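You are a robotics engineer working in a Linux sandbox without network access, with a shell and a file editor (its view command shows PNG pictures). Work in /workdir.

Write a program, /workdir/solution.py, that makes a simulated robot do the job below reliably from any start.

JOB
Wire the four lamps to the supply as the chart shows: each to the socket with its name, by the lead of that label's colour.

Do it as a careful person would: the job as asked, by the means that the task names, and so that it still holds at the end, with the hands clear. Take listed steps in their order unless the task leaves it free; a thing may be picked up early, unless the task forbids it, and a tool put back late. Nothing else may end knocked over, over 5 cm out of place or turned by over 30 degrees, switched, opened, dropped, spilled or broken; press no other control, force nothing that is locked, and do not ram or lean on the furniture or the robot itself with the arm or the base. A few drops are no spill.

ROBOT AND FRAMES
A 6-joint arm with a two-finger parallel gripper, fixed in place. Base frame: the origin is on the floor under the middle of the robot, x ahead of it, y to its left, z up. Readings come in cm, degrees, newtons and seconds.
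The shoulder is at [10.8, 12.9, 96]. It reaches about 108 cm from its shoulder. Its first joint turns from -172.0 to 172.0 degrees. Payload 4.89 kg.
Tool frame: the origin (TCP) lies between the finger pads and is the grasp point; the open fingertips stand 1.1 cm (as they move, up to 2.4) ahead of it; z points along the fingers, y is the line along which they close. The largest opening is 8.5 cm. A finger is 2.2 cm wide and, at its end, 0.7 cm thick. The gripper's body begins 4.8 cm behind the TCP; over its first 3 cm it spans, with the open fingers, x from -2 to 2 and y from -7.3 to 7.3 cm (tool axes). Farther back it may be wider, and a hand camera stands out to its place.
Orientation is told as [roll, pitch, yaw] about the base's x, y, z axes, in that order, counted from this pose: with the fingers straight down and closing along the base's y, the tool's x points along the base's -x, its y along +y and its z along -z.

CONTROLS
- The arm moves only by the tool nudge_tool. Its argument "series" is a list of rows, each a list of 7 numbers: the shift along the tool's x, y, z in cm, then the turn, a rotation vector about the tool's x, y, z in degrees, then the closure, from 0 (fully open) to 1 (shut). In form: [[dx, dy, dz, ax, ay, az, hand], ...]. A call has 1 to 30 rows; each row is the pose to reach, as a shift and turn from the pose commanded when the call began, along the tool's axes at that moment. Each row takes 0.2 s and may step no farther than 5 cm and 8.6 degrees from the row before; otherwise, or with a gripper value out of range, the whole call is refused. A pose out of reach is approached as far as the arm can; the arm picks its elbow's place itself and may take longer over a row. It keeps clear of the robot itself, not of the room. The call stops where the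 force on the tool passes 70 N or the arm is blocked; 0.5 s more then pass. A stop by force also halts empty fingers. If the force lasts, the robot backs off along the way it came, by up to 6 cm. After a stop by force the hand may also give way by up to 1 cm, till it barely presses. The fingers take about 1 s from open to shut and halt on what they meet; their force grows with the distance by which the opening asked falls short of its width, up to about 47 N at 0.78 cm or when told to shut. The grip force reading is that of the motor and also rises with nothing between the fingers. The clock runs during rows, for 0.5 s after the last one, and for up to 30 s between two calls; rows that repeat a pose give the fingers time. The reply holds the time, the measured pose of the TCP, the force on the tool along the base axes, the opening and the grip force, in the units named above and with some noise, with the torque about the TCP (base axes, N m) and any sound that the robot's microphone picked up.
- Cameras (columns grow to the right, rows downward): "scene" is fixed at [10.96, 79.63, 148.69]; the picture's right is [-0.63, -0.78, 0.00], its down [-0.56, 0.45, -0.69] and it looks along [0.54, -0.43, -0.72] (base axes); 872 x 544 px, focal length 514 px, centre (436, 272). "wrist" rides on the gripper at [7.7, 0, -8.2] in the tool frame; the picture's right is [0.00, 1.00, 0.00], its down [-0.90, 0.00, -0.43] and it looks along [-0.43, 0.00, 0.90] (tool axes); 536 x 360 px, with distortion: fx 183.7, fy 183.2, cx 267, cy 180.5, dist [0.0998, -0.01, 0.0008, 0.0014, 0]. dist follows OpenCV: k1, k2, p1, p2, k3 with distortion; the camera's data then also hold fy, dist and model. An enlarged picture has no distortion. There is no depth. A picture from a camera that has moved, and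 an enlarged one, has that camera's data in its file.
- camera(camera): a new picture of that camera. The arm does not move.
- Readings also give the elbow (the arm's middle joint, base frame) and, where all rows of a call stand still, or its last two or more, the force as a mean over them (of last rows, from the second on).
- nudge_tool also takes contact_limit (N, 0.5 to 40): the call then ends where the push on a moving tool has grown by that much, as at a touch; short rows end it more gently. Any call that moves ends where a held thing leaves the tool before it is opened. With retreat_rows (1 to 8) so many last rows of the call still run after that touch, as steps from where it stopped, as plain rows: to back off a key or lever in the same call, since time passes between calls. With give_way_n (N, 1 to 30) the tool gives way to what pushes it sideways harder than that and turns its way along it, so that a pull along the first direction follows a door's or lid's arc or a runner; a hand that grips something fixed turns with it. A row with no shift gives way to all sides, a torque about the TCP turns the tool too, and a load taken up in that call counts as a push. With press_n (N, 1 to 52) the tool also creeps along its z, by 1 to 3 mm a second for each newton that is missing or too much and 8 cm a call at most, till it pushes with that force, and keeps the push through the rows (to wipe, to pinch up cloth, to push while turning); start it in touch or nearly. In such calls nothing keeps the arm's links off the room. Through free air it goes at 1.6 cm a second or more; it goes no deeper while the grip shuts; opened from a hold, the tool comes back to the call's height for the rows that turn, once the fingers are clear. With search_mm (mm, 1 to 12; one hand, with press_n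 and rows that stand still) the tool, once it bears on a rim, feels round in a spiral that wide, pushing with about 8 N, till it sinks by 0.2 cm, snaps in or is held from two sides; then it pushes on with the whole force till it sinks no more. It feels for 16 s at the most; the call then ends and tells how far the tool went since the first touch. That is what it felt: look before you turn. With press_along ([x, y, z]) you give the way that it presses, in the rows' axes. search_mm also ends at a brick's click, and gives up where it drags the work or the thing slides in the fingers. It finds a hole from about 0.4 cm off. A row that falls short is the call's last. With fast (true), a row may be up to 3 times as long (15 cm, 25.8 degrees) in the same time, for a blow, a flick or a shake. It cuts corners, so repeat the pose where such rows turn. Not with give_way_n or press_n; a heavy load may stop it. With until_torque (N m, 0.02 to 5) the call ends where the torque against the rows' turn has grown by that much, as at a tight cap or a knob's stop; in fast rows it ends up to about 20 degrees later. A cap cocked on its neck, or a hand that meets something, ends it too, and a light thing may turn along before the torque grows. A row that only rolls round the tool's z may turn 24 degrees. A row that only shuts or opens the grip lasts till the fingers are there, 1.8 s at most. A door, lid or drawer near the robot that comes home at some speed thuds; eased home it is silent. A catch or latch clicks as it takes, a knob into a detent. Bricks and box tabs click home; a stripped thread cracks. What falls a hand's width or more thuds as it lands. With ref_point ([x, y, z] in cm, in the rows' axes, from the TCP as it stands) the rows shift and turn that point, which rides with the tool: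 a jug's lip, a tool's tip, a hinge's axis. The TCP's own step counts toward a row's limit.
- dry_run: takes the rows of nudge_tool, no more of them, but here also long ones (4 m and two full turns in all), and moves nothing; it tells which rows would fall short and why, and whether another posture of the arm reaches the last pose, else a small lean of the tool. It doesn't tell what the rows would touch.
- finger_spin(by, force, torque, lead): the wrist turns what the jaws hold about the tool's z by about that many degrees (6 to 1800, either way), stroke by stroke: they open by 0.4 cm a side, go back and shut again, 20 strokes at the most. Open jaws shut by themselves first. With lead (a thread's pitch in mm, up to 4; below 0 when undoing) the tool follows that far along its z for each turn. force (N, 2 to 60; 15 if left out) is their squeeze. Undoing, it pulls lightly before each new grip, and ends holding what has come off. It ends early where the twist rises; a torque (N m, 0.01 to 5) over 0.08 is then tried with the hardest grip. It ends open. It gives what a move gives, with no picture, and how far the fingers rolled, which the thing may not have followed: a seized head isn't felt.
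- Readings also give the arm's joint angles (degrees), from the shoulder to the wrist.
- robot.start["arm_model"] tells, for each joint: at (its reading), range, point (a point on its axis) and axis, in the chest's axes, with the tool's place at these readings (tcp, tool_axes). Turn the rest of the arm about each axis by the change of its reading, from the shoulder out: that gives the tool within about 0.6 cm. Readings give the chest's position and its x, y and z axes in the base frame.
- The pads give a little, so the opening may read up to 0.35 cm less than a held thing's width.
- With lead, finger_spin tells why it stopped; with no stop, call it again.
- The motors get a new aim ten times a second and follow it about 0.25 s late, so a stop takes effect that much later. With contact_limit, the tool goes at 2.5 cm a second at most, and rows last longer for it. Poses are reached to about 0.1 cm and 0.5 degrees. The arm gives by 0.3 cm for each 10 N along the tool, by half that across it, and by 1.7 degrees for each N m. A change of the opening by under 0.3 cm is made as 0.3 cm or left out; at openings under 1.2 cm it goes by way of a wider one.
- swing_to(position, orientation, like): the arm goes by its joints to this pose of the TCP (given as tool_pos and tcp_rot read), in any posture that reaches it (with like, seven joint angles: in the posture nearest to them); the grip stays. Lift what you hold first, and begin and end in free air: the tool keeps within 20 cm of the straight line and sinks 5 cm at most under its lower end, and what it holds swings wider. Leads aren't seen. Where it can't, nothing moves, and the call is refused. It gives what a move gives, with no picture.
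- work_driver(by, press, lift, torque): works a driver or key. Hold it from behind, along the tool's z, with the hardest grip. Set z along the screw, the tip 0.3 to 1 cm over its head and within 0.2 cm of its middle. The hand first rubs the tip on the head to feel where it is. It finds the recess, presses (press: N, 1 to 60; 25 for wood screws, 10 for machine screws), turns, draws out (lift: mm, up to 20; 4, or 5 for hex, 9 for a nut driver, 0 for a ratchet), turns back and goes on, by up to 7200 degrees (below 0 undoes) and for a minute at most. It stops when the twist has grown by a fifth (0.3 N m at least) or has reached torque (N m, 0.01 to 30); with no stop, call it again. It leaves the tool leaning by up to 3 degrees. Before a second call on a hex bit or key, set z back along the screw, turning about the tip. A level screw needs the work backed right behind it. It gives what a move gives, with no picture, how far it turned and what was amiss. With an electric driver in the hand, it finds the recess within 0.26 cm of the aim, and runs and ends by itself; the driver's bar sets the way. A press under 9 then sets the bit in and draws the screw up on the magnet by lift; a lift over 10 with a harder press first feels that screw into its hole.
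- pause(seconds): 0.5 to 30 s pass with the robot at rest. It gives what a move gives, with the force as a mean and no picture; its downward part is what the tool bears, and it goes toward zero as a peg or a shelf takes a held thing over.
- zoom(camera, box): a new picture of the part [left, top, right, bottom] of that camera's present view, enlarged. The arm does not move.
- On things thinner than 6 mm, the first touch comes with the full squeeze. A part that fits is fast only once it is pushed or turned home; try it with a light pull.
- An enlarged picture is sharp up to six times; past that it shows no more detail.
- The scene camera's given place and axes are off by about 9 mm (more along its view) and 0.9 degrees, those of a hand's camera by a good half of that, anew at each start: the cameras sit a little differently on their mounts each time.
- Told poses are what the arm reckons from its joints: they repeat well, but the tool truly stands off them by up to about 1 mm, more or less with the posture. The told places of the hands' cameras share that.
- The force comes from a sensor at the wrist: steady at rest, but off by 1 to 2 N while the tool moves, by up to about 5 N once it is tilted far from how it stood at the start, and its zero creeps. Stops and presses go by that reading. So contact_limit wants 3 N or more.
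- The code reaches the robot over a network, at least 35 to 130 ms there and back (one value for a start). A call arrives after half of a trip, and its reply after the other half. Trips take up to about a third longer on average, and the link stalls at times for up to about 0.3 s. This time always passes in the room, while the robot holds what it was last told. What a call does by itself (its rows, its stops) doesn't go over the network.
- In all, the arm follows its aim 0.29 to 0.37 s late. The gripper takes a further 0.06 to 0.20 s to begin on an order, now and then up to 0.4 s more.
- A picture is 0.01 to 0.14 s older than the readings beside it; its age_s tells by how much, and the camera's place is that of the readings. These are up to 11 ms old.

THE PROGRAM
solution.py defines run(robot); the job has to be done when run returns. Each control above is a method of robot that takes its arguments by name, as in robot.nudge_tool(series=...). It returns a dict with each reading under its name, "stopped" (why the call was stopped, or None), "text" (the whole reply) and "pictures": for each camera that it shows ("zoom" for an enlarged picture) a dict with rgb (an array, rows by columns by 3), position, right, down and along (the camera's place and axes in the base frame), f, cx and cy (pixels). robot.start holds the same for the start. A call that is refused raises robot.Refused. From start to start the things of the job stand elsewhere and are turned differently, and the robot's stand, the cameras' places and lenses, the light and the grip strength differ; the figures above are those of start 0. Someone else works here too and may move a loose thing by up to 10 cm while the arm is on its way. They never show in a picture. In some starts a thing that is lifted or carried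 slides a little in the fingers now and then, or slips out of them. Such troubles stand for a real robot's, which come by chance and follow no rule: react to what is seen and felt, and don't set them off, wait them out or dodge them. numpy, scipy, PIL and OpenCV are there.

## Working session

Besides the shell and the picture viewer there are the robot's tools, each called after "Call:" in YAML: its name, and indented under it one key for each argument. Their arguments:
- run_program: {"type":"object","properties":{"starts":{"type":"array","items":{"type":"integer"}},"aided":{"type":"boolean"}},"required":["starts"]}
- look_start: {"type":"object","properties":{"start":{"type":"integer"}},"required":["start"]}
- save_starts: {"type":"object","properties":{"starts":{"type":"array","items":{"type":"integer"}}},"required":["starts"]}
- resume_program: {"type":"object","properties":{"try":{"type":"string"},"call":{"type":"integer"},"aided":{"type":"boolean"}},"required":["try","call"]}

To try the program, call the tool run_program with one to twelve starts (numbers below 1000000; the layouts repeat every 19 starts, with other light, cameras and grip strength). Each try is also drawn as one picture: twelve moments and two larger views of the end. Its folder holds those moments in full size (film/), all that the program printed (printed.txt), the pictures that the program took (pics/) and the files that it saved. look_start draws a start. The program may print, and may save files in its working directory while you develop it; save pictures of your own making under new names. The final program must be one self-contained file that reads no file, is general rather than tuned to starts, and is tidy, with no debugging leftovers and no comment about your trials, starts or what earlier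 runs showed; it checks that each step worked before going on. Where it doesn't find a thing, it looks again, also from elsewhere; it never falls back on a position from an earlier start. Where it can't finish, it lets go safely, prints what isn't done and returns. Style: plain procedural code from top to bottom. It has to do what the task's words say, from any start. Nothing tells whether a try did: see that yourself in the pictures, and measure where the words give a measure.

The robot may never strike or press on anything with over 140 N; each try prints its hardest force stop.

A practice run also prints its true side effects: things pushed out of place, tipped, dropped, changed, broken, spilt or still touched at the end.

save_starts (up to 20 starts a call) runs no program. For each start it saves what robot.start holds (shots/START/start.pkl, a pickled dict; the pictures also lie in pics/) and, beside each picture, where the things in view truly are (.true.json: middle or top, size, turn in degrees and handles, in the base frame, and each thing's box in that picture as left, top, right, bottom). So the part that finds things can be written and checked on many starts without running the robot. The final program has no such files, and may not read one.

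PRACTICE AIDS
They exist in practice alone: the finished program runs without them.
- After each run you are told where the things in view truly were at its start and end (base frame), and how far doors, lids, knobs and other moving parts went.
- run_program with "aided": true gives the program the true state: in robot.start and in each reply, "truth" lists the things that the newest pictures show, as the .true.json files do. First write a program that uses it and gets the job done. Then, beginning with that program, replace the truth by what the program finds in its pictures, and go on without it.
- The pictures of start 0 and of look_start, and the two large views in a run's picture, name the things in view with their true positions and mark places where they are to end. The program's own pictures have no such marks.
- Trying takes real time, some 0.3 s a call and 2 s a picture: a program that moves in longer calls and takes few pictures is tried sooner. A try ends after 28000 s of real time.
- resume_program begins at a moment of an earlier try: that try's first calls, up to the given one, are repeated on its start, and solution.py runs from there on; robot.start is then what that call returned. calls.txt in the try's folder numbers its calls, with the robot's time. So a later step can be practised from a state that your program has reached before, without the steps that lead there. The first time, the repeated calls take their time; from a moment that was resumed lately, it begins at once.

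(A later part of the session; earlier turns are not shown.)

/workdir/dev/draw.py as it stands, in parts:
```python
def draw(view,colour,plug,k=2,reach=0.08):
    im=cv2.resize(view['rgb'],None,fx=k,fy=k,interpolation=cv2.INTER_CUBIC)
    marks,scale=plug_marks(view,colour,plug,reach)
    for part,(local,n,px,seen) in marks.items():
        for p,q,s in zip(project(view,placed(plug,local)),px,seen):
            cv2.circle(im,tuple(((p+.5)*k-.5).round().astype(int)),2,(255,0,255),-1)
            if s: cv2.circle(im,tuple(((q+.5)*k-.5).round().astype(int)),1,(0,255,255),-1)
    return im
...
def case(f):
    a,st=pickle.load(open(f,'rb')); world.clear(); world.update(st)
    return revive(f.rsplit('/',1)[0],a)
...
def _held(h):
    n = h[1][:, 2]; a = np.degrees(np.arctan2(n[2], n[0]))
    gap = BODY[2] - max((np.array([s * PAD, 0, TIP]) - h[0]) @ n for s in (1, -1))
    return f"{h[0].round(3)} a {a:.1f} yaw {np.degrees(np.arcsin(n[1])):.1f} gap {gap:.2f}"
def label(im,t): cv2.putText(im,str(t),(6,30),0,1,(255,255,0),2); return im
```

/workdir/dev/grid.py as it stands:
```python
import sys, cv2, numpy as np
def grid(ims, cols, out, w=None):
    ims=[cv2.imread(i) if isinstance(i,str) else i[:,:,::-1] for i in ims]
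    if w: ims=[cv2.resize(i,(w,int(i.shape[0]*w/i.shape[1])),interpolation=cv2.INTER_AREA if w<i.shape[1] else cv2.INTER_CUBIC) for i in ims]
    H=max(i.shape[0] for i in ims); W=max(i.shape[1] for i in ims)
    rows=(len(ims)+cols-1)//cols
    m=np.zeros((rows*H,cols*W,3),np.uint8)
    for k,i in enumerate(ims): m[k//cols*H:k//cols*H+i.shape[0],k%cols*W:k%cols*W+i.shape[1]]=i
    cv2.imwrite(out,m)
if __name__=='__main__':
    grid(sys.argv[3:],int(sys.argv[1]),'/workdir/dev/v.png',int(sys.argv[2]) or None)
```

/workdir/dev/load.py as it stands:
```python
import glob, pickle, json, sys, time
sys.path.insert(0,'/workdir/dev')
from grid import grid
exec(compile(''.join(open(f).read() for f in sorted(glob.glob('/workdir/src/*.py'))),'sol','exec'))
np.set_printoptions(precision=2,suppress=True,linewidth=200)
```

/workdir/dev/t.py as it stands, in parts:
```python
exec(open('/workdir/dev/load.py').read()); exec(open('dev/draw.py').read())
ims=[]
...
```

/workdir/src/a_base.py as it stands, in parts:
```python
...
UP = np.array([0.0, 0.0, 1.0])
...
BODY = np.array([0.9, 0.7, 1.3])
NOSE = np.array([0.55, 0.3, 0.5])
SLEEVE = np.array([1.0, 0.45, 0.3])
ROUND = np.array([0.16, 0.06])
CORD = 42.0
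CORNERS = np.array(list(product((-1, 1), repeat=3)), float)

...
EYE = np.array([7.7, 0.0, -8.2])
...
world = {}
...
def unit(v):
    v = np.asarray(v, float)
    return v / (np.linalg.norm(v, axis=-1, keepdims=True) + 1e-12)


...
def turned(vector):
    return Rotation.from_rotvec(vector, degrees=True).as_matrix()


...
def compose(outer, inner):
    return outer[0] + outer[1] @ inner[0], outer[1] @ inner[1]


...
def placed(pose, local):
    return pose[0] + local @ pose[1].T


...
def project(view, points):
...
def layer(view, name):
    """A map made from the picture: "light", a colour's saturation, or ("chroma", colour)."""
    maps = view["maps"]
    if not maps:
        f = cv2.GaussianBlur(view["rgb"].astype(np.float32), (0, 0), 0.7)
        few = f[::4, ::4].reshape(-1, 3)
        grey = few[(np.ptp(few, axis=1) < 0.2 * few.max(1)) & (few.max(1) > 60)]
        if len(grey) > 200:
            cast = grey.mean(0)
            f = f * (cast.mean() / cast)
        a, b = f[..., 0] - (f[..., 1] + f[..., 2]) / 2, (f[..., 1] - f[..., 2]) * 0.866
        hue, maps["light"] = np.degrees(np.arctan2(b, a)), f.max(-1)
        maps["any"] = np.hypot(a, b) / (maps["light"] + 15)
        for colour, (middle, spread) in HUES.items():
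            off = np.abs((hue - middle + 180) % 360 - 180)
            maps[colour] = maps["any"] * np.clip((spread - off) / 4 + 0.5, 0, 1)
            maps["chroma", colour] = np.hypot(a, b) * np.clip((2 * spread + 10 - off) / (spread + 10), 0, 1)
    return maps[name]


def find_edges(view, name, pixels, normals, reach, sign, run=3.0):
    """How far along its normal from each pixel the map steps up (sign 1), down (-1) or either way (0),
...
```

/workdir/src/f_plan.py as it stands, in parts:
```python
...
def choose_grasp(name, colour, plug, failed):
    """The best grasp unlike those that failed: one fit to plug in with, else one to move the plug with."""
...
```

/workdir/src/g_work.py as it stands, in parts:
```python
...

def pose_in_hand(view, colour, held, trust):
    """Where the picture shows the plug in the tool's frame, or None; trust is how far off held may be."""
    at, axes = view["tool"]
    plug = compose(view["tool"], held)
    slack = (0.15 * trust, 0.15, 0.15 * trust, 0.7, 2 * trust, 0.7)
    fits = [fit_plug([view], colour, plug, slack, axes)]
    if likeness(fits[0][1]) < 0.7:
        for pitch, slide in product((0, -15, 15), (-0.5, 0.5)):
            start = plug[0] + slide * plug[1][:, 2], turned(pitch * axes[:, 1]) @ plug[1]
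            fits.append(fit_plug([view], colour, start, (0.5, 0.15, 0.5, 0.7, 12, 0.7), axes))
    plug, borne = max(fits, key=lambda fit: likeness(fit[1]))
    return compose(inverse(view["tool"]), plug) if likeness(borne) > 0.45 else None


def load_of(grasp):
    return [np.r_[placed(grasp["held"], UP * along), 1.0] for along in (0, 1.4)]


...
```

```bash
cd /workdir && python3 - <<'E'
s=open('src/a_base.py').read()
s=s.replace('''        hue, maps["light"] = np.degrees(np.arctan2(b, a)), f.max(-1)
''','''        hue, maps["light"], maps["white"] = np.degrees(np.arctan2(b, a)), f.max(-1), f.min(-1)
''').replace('''"light", a colour's saturation, or ("chroma", colour)."""''','''"light", "white", saturation ("any" or a colour's), or ("chroma", colour)."""''')
open('src/a_base.py','w').write(s)
s=open('src/c_plugs.py').read()
s+='''

def held_edges(held, colour):
    """The edges of a held plug that the glossy pads leave clear. For each: points in the plug's axes,
    the way out of the plug, the radius that rounds it, and the map and the step in it that show it."""
    eye = (EYE - held[0]) @ held[1]
    k = int(abs(eye[1]) > abs(eye[0]))
    top, side, chroma = np.sign(eye[k]) * np.eye(3)[k], np.eye(3)[1 - k], ("chroma", colour)
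    body, nose, behind = BODY - ROUND[0], NOSE - ROUND[1], eye[2] < -BODY[2]
    across = np.outer([-1, -0.33, 0.33, 1], side)
    tip, end = BODY[2] + 2 * NOSE[2], BODY[2] + SLEEVE[0]
    shoulders = np.outer([-1, -0.85, 0.85, 1], side) * (BODY[1 - k] - 0.2) - UP * body[2]
    root = (top * SLEEVE[1] - UP * BODY[2], 0) if behind else (top * body[k] - UP * body[2], ROUND[0])
    edges = {"tip": (0.7 * nose[1 - k] * across + top * nose[k] + UP * (tip - ROUND[1]), UP, ROUND[1], "white", 0),
             "front": (0.7 * nose[1 - k] * across + top * body[k] + UP * body[2], UP, ROUND[0], "white", 1),
             "rear": (shoulders + top * body[k] * (-1 if behind else 1), -UP, ROUND[0], chroma, -1),
             "root": (0.08 * across + root[0], -UP, root[1], chroma, -1),
             "end": (0.05 * across + top * (CORD_RADIUS if eye[2] < -end else SLEEVE[2]) - UP * end, -UP, 0, chroma, 1)}
    for name, out in (("left", side), ("right", -side)):
        edges[name] = (out * nose[1 - k] + top * nose[k] + np.outer([0.55, 0.4, 0.25], -UP) + UP * tip, out, ROUND[1],
                       "white", 0)
    return edges


def held_marks(view, colour, held, names, reach):
    """For those edges: their points, and the lines in the picture on which the points should fall."""
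    plug, marks = compose(view["tool"], held), {}
    scale = view["f"][0] / np.linalg.norm(plug[0] - view["at"])
    for name, (local, out, radius, shown_by, sign) in held_edges(held, colour).items():
        if name in names:
            pixels = project(view, placed(plug, local))
            normals = unit(project(view, placed(plug, local + 0.01 * out)) - pixels)
            offset, steep = find_edges(view, shown_by, pixels + normals * radius * scale, normals, reach * scale, sign,
                                       0.05 * scale)
            seen = steep > max(1.2, 0.4 * steep.max())
            marks[name] = local[seen], normals[seen] / scale, (pixels + normals * offset[:, None])[seen]
    return marks


def pose_in_hand(view, colour, held, level=None):
    """Where the picture shows the held plug in the tool's frame, and which of its edges bear that out.
    Its tip is known to bear on that level, if one is given."""
    def moved(x):
        return held[0] + x[:3], turned([0, x[3], 0]) @ held[1]

    def gaps(x, marks):
        plug = compose(view["tool"], moved(x))
        return {name: np.sum((project(view, placed(plug, local)) - pixels) * normals, -1)
                for name, (local, normals, pixels) in marks.items()}

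    def misses(x, marks, blur):
        off = np.concatenate([gap / (blur + 0.05 * (name in ("left", "right"))) for name, gap in gaps(x, marks).items()])
        touch = 0 if level is None else placed(compose(view["tool"], moved(x)), UP * (BODY[2] + 2 * NOSE[2]))[2] - level
        return np.r_[0.5 * off / (1 + off ** 2) ** 0.35, x / [0.2, 0.1, 0.2, 4], touch / 0.02]

    fits, every = [], held_edges(held, colour)
    for first in ([], [(("front", "root", "end"), 0.8), (every, 0.25)], [(("front",), 0.8), (every, 0.25)]):
        x = np.zeros(4)
        for names, reach in first + [(every, 0.12), (every, 0.06)]:
            marks = held_marks(view, colour, moved(x), names, reach)
            x = least_squares(misses, x, args=(marks, 0.2 * reach), x_scale=[1, 1, 1, 30], max_nfev=12).x
        off = gaps(x, held_marks(view, colour, moved(x), every, 0.06))
        fits.append((moved(x), {name for name, gap in off.items() if np.sum(np.abs(gap) < 0.035) >= 2}))
        if len(fits[-1][1]) == len(every):
            break
    return max(fits, key=lambda fit: len(fit[1] - {"left", "right"}))
'''
open('src/c_plugs.py','w').write(s)
s=open('src/a_base.py').read()
s=s.replace("CORD = 42.0\n","CORD, CORD_RADIUS = 42.0, 0.2\n")
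open('src/a_base.py','w').write(s)
s=open('src/g_work.py').read()
i=s.index('def pose_in_hand'); j=s.index('def load_of')
s=s[:i]+s[j:]
open('src/g_work.py','w').write(s)
s=open('dev/draw.py').read()
s+='''
def draw_held(view,colour,held,k=2):
    im=cv2.resize(view['rgb'],None,fx=k,fy=k,interpolation=cv2.INTER_CUBIC)
    plug=compose(view['tool'],held); scale=view["f"][0] / np.linalg.norm(plug[0] - view["at"]); out={}
    E=held_edges(held,colour)
    for name,(local,n,px) in held_marks(view,colour,held,E,0.06).items():
        r=E[name][2]*scale; pr=project(view,placed(plug,local))
        out[name]=round(float(np.median(np.sum((px-pr)*n,-1))),3) if len(local) else None
        for p,q in zip(pr+n*scale*r,px+n*scale*r):
            cv2.circle(im,tuple(((p+.5)*k-.5).round().astype(int)),3,(255,0,255),-1)
            cv2.circle(im,tuple(((q+.5)*k-.5).round().astype(int)),1,(0,255,255),-1)
    return im,out
'''
open('dev/draw.py','w').write(s)
E
cat > dev/t1.py <<'E'
exec(open('/workdir/dev/load.py').read()); exec(open('dev/draw.py').read())
ims=[]
import os
for f in sorted(glob.glob('runs/012_start1/*_pose_in_hand.pkl')):
    v,c,h,t=case(f); n=int(os.path.basename(f)[1:5])
    g=sorted(x for x in glob.glob('runs/012_start1/*_choose_grasp.pkl') if int(os.path.basename(x)[1:5])<n)[-1]
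    st=dict(world); a=case(g); h=choose_grasp(*a)['held']; world.update(st)
    t0=time.time(); p,b=pose_in_hand(v,c,h)
    im,o=draw_held(v,c,p)
    print(n,_held(h),'->',_held(p),len(b),o,round(time.time()-t0,2))
    ims.append(label(im,n))
grid(ims,3,'dev/v.png',640)
E
python3 dev/t1.py
```

```text
55 [-0.55  0.    2.23] a 60.0 yaw 0.0 gap 0.30 -> [-0.49  0.03  2.19] a 62.9 yaw 0.0 gap 0.36 5 {'tip': None, 'front': 0.001, 'rear': 0.006, 'root': -0.002, 'end': None, 'left': -0.025, 'right': 0.002} 0.48
60 [-0.55  0.    2.23] a 60.0 yaw 0.0 gap 0.30 -> [-0.53  0.03  2.25] a 57.4 yaw 0.0 gap 0.27 6 {'tip': 0.036, 'front': 0.001, 'rear': 0.037, 'root': 0.004, 'end': -0.007, 'left': -0.001, 'right': 0.009} 0.52
95 [-0.59 -0.    2.25] a 60.0 yaw 0.0 gap 0.30 -> [-0.57  0.03  2.18] a 60.4 yaw 0.0 gap 0.26 7 {'tip': 0.001, 'front': 0.002, 'rear': 0.004, 'root': 0.002, 'end': -0.003, 'left': -0.01, 'right': 0.002} 0.17
100 [-0.59 -0.    2.25] a 60.0 yaw 0.0 gap 0.30 -> [-0.56  0.01  2.2 ] a 55.0 yaw 0.0 gap 0.16 4 {'tip': 0.003, 'front': -0.004, 'rear': None, 'root': None, 'end': None, 'left': 0.003, 'right': 0.009} 0.49
129 [-0.59 -0.    2.25] a 60.0 yaw 0.0 gap 0.30 -> [-0.62  0.01  2.27] a 55.7 yaw 0.0 gap 0.20 4 {'tip': 0.007, 'front': None, 'rear': 0.0, 'root': 0.005, 'end': -0.004, 'left': None, 'right': 0.01} 0.44
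162 [-0.59 -0.    2.25] a 60.0 yaw 0.0 gap 0.30 -> [-0.61  0.01  2.26] a 55.6 yaw 0.0 gap 0.20 4 {'tip': 0.001, 'front': None, 'rear': 0.001, 'root': 0.005, 'end': -0.003, 'left': 0.007, 'right': 0.009} 0.42
229 [-0.46  0.    2.48] a 48.0 yaw -0.0 gap 0.30 -> [-0.61  0.07  2.58] a 45.3 yaw -0.0 gap 0.20 5 {'tip': 0.001, 'front': -0.009, 'rear': -0.018, 'root': 0.001, 'end': -0.042, 'left': -0.037, 'right': 0.008} 0.47
234 [-0.46  0.    2.48] a 48.0 yaw -0.0 gap 0.30 -> [-0.41  0.05  2.45] a 45.3 yaw -0.0 gap 0.25 6 {'tip': 0.004, 'front': -0.018, 'rear': 0.013, 'root': 0.058, 'end': -0.003, 'left': -0.014, 'right': 0.014} 0.53
261 [-0.34  0.    2.38] a 48.0 yaw 0.0 gap 0.30 -> [-0.36  0.02  2.44] a 49.7 yaw 0.0 gap 0.36 7 {'tip': 0.003, 'front': -0.003, 'rear': 0.004, 'root': -0.001, 'end': -0.002, 'left': -0.005, 'right': -0.017} 0.16
265 [-0.34  0.    2.38] a 48.0 yaw 0.0 gap 0.30 -> [-0.35 -0.01  2.46] a 47.2 yaw 0.0 gap 0.34 6 {'tip': -0.004, 'front': 0.004, 'rear': -0.046, 'root': 0.035, 'end': 0.001, 'left': -0.032, 'right': -0.001} 0.5
305 [-0.35  0.    2.39] a 48.0 yaw 0.0 gap 0.30 -> [-0.32  0.03  2.38] a 48.7 yaw 0.0 gap 0.33 7 {'tip': 0.0, 'front': 0.001, 'rear': 0.004, 'root': 0.001, 'end': -0.002, 'left': -0.017, 'right': -0.003} 0.17
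310 [-0.35  0.    2.39] a 48.0 yaw 0.0 gap 0.30 -> [-0.33 -0.01  2.45] a 43.1 yaw 0.0 gap 0.27 7 {'tip': -0.003, 'front': 0.004, 'rear': -0.02, 'root': 0.008, 'end': -0.001, 'left': -0.007, 'right': -0.031} 0.19
```

View /workdir/dev/v.png

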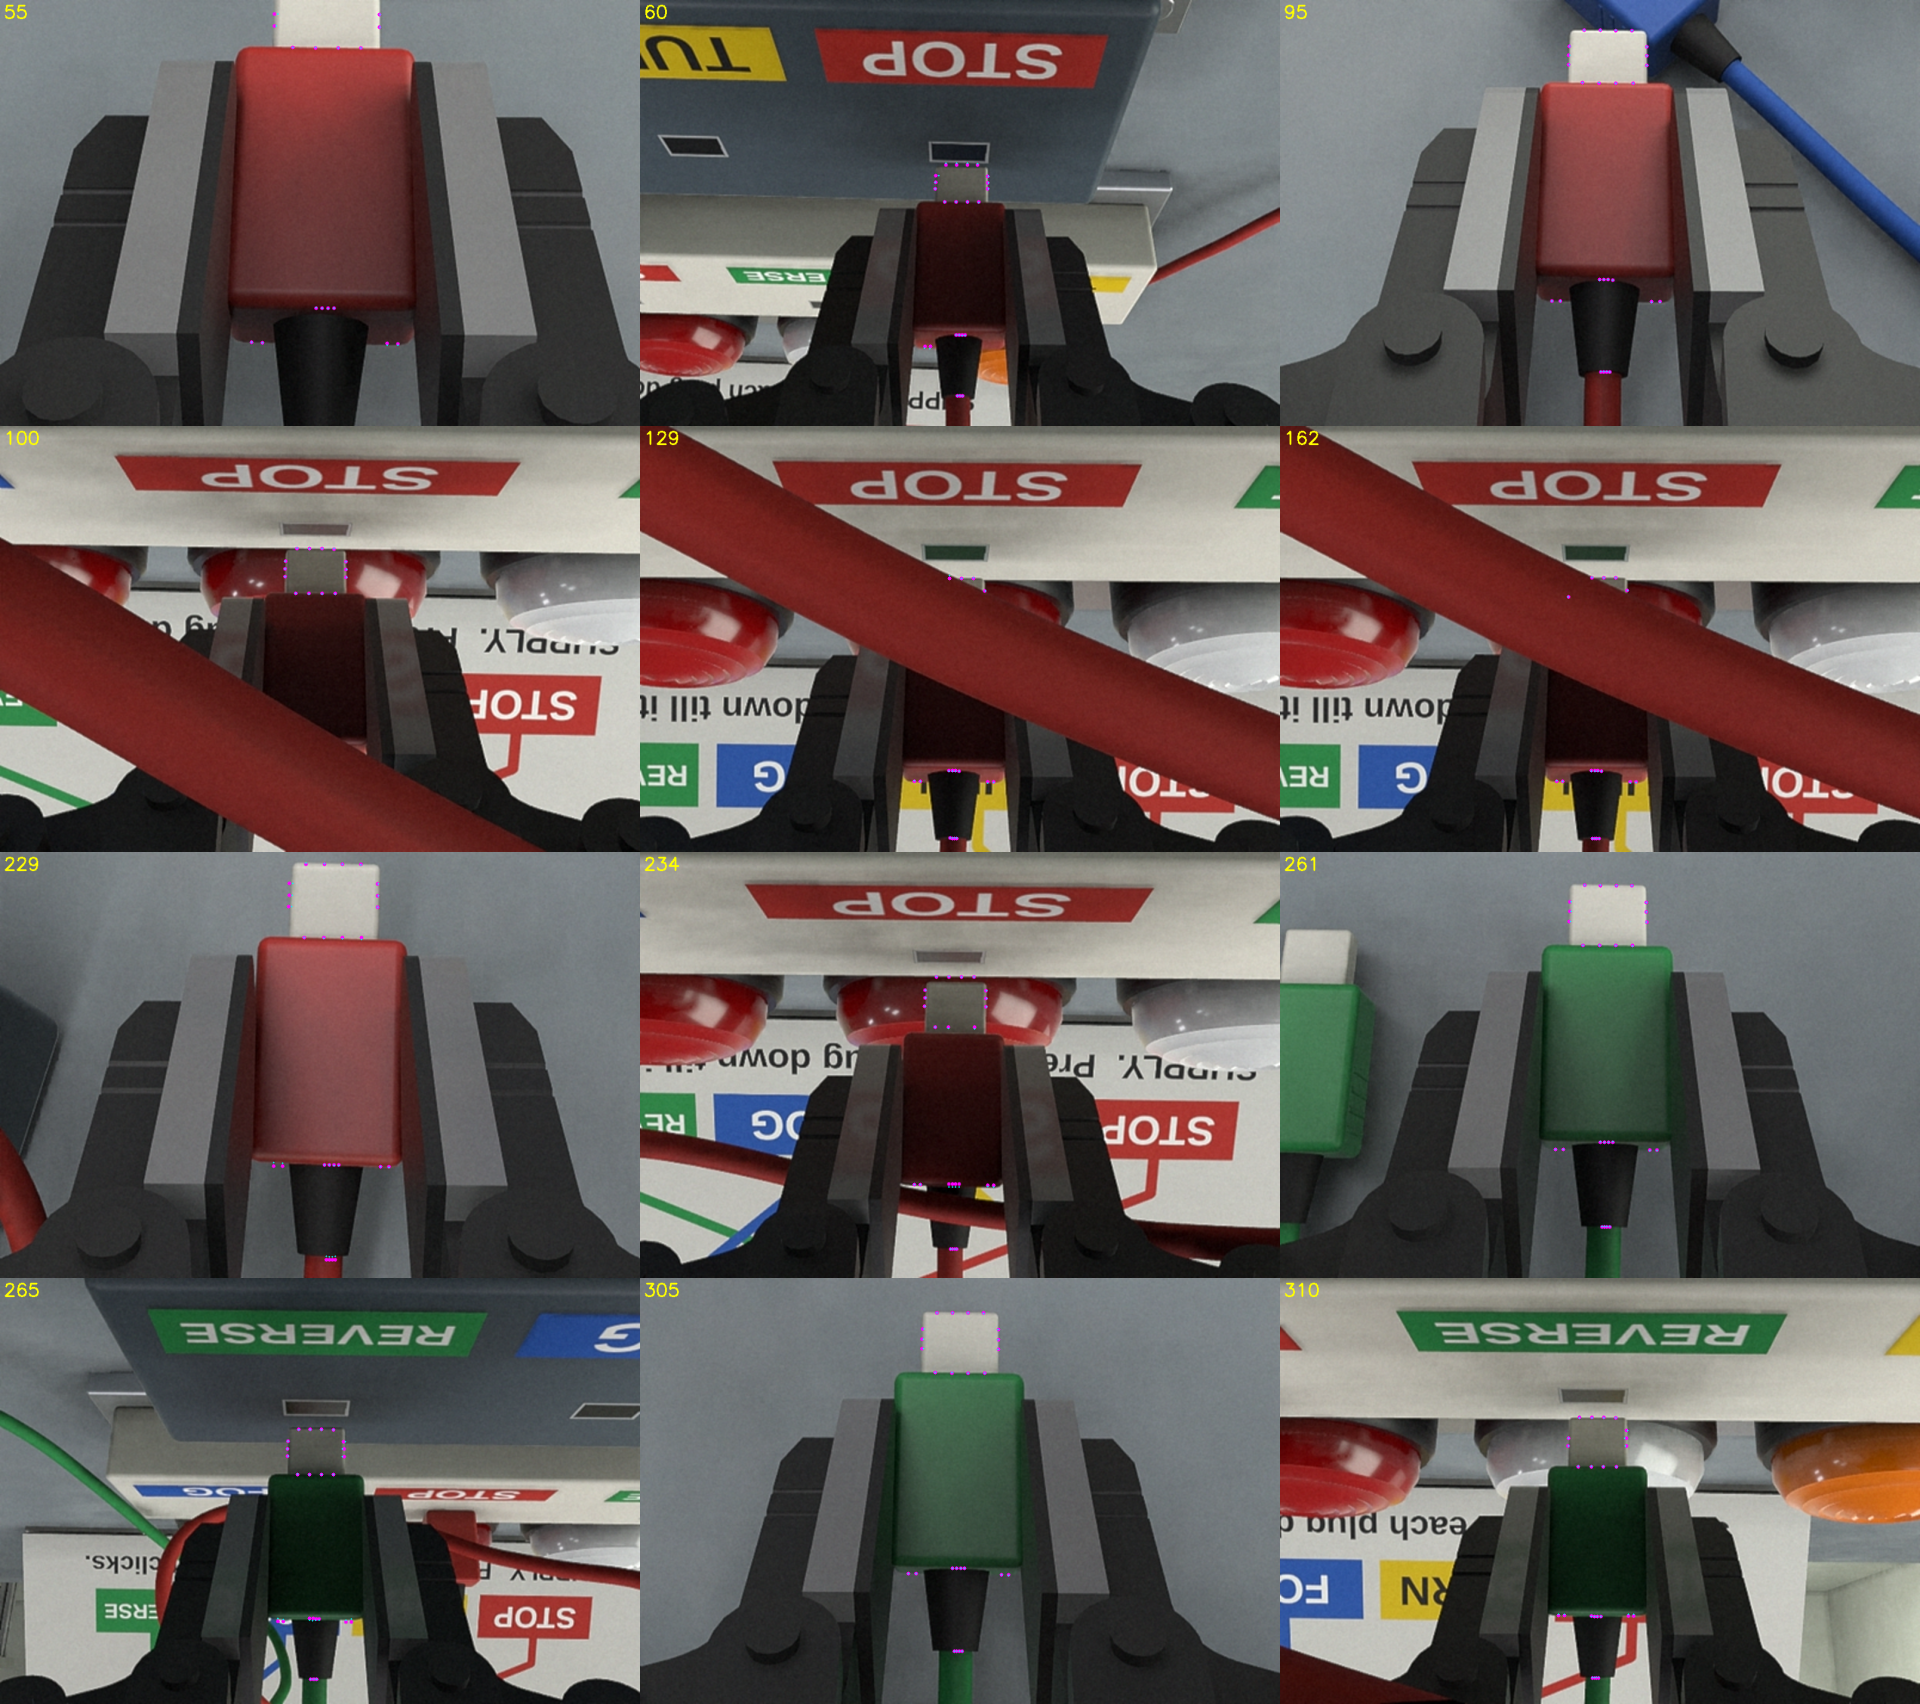

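```bash
cd /workdir && grep -E "fit (229|234|261|265|305|310) " runs/012_start1/printed.txt | awk '!s[$5]++' | cut -c1-200; python3 - <<'E'
import pickle,glob
d=pickle.load(open('/workdir/runs/012_start1/d0265_pose_in_hand.pkl','rb'))
r=d[1]['reply']
print(r.keys())
d=pickle.load(open('/workdir/shots/1/start.pkl','rb'))
print(d.keys())
import json
print([t for t in json.load(open(glob.glob('/workdir/shots/1/pics/*scene.true.json')[0])) if 'plug' in t['name']][:2])
E
```

```text
[ 229  316.5]     fit 229 moved [-0.04 -0.07 -0.13] 1.4deg [0.58 1.   0.2 ]  | err [0.05 0.08 0.21] tilt 97
[ 234  327.5]     fit 234 moved [ 0.07  0.   -0.01] 0.6deg [0.38 0.8  0.62]  | err [0.07 0.08 0.08] tilt 2
[ 261  363.8]     fit 261 moved [ 0.01 -0.04 -0.11] 0.4deg [0.42 1.   1.  ]  | err [0.06 0.06 0.  ] tilt 90
[ 265  371.9]     fit 265 moved [ 0.02 -0.01 -0.03] 1.0deg [0.42 1.   1.  ]  | err [0.11 0.18 0.04] tilt 4
[ 305  428.2]     fit 305 moved [ 0.01 -0.02 -0.02] 0.8deg [0.46 1.   1.  ]  | err [ 0.14  0.09 -0.01] tilt 90
[ 310  437.7]     fit 310 moved [ 0.01 -0.02 -0.02] 0.9deg [0.42 0.7  1.  ]  | err [0.1  0.19 0.1 ] tilt 3
dict_keys(['stopped', 'text', 't', 'tool_pos', 'tcp_rot', 'contact_force', 'mean force', 'wrist_torque', 'grip_width', 'gripper_force', 'joint angles', 'elbow', "joints allow a turn about the tool's z of", 'chest position', 'chest axes', 'truth'])
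dict_keys(['stopped', 'text', 't', 'tool_pos', 'tcp_rot', 'contact_force', 'wrist_torque', 'grip_width', 'gripper_force', 'joint angles', 'elbow', 'chest position', 'chest axes', 'pictures', 'arm_model'])Traceback (most recent call last):
  File "<stdin>", line 8, in <module>
TypeError: string indices must be integers, not 'str'
```

```bash
cd /workdir && cat > dev/t2.py <<'E'
exec(open('/workdir/dev/load.py').read()); exec(open('dev/draw.py').read())
for a,h in ((44,[-.35,0,2.45]),(50,[-.45,0,2.35]),(56,[-.6,0,2.25]),(62,[-.6,0,2.2])):
    n=np.array([np.cos(np.radians(a)),0,np.sin(np.radians(a))]); w=np.array([0,-1.,0]); held=(np.array(h),np.column_stack([w,np.cross(n,w),n]))
    E=held_edges(held,'red')
    def mv(x): return held[0]+[x[0],0,x[1]],turned([0,x[2],0])@held[1]
    def ang(x,name):
        p=placed(mv(x),E[name][0].mean(0))-EYE; return np.arctan2(p[0],p[2])*13
    def tip(x): 
        t=placed(mv(x),UP*2.3); return np.array([t@n, t@np.cross(n,w), x[2]])
    I=np.eye(3)*1e-4; T=np.array([(tip(d)-tip(0*d))/1e-4 for d in I]).T
    for names in (['tip','front','rear','root','end'],['tip','front','root','end'],['tip','front','end'],['tip','front'],['front','root','end']):
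        out=[]
        for touch in (0,1):
            J=[[(ang(d,k)-ang(0*d,k))/1e-4/0.012 for d in I] for k in names]+list(np.diag([1/.2,1/.2,1/4]))
            if touch: J.append(T[0]/0.02)
            J=np.array(J); C=T@np.linalg.inv(J.T@J)@T.T; out.append(np.sqrt(np.diag(C)))
        print(a,names,*out)
E
python3 dev/t2.py
```

```text
44 ['tip', 'front', 'rear', 'root', 'end'] [0.01 0.05 0.83] [0.01 0.05 0.83]
44 ['tip', 'front', 'root', 'end'] [0.01 0.05 1.28] [0.01 0.05 1.22]
44 ['tip', 'front', 'end'] [0.01 0.06 1.47] [0.01 0.06 1.44]
44 ['tip', 'front'] [0.05 0.15 1.71] [0.02 0.08 1.44]
44 ['front', 'root', 'end'] [0.02 0.12 2.48] [0.01 0.11 2.1 ]
50 ['tip', 'front', 'rear', 'root', 'end'] [0.01 0.04 0.81] [0.01 0.04 0.79]
50 ['tip', 'front', 'root', 'end'] [0.02 0.04 1.16] [0.01 0.04 1.01]
50 ['tip', 'front', 'end'] [0.02 0.05 1.41] [0.01 0.04 1.29]
50 ['tip', 'front'] [0.06 0.16 1.53] [0.02 0.06 1.32]
50 ['front', 'root', 'end'] [0.02 0.08 2.07] [0.01 0.08 1.66]
56 ['tip', 'front', 'rear', 'root', 'end'] [0.02 0.04 0.78] [0.01 0.04 0.7 ]
56 ['tip', 'front', 'root', 'end'] [0.03 0.05 1.11] [0.02 0.04 0.81]
56 ['tip', 'front', 'end'] [0.03 0.05 1.36] [0.02 0.04 1.03]
56 ['tip', 'front'] [0.08 0.15 1.4 ] [0.02 0.05 1.23]
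56 ['front', 'root', 'end'] [0.03 0.06 1.94] [0.02 0.06 1.27]
62 ['tip', 'front', 'rear', 'root', 'end'] [0.03 0.05 0.74] [0.02 0.03 0.57]
62 ['tip', 'front', 'root', 'end'] [0.04 0.06 1.04] [0.02 0.03 0.61]
62 ['tip', 'front', 'end'] [0.04 0.06 1.27] [0.02 0.03 0.75]
62 ['tip', 'front'] [0.1  0.15 1.27] [0.02 0.04 1.14]
62 ['front', 'root', 'end'] [0.05 0.06 1.74] [0.02 0.05 0.91]
```

```bash
cd /workdir && cat > dev/t1.py <<'E'
exec(open('/workdir/dev/load.py').read()); exec(open('dev/draw.py').read())
ims=[]
import os
for n in (60,129,234,265,310,229):
    f=f'runs/012_start1/d{n:04d}_pose_in_hand.pkl'
    v,c,h,t=case(f)
    g=sorted(x for x in glob.glob('runs/012_start1/*_choose_grasp.pkl') if int(os.path.basename(x)[1:5])<n)[-1]
    st=dict(world); a=case(g); h=choose_grasp(*a)['held']; world.update(st)
    p,b=pose_in_hand(v,c,h)
    v2={**v,'rgb':(255*(v['rgb']/255.)**0.5).astype(np.uint8)}
    im,o=draw_held(v2,c,p,6)
    x,y=(project(v,placed(compose(v['tool'],p),-UP*1.5))*6).astype(int)
    ims.append(label(im[max(y-330,0):y+330,x-400:x+400].copy(),n))
grid(ims,3,'dev/v.png',640)
E
python3 dev/t1.py
```

```text
(no output)
```

View /workdir/dev/v.png

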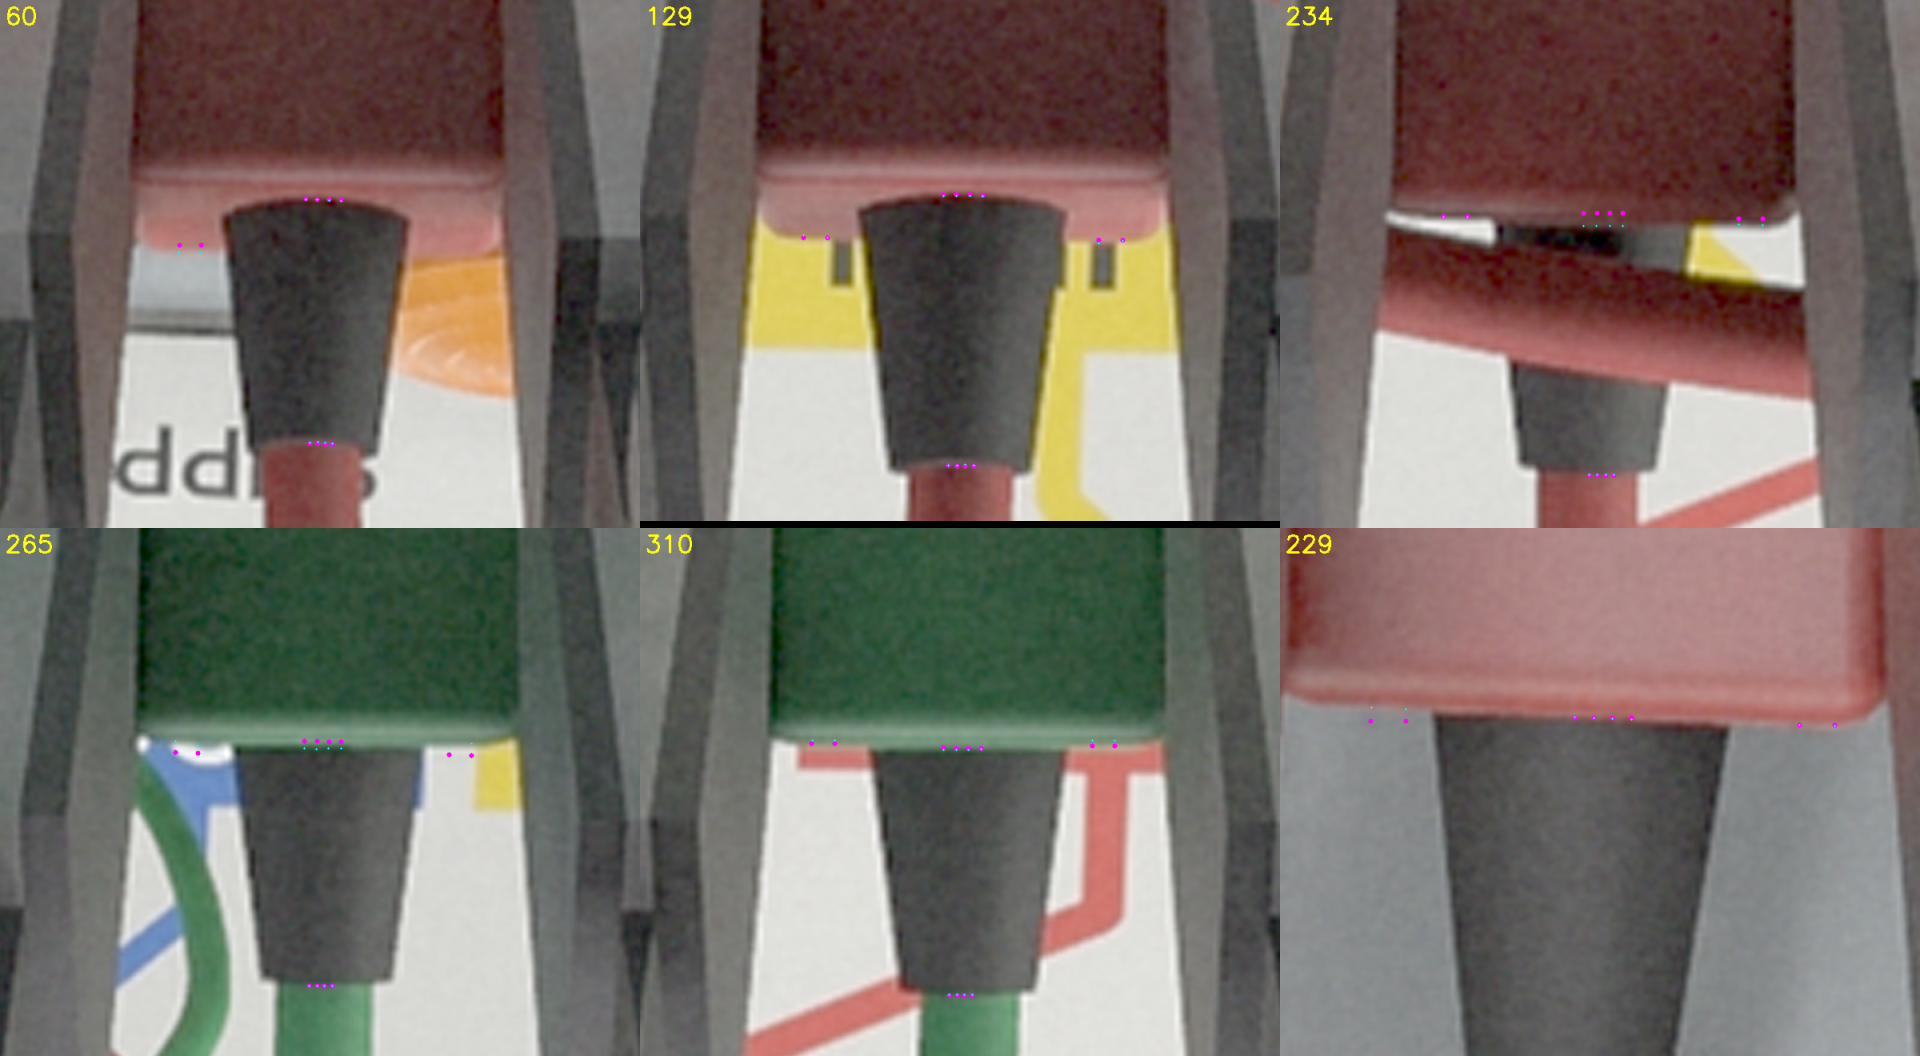

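```bash
cd /workdir && sed -n '/ 286 /,/ 298 /p' runs/012_start1/printed.txt | cut -c1-220; cat > dev/t2.py <<'E'
exec(open('/workdir/dev/load.py').read()); exec(open('dev/draw.py').read())
ims=[label(cv2.imread(f'runs/012_start1/pics/{n:03d}_zoom.png')[:,:,::-1].copy(),n) for n in (1,3,14,328,330,334)]
grid(ims,3,'dev/v.png',640)
E
python3 dev/t2.py
```

```text
[ 286  397.9] plug_in -> [24.41  3.01  0.9 ] head 71 down 10 roll 1 | err [0.02 0.11 0.08] tilt 80 (1.4s)
[ 286  397.9] choose_grasp -> fit True cost 0.0 w 1.8 open 3.4 held [-0.32  0.    2.1 ] a 60.0 yaw -0.0 gap 0.30 
[ 288  403.4]     fit 288 moved [ 0.05 -0.05 -0.09] 1.2deg [1. 1. 1.]  | err [ 0.07  0.05 -0.  ] tilt 81
[ 290  406.2]     fit 290 moved [-0.04  0.09 -0.18] 9.4deg [1. 1. 1.]  | err [0.09 0.07 0.02] tilt 90
[ 290  406.2] take -> False width 3.49 
[ 298  417.4] plug_in -> [24.3   3.06  0.66] head 65 down 0 roll 1 | err [0.06 0.16 0.04] tilt 90 (1.0s)
```

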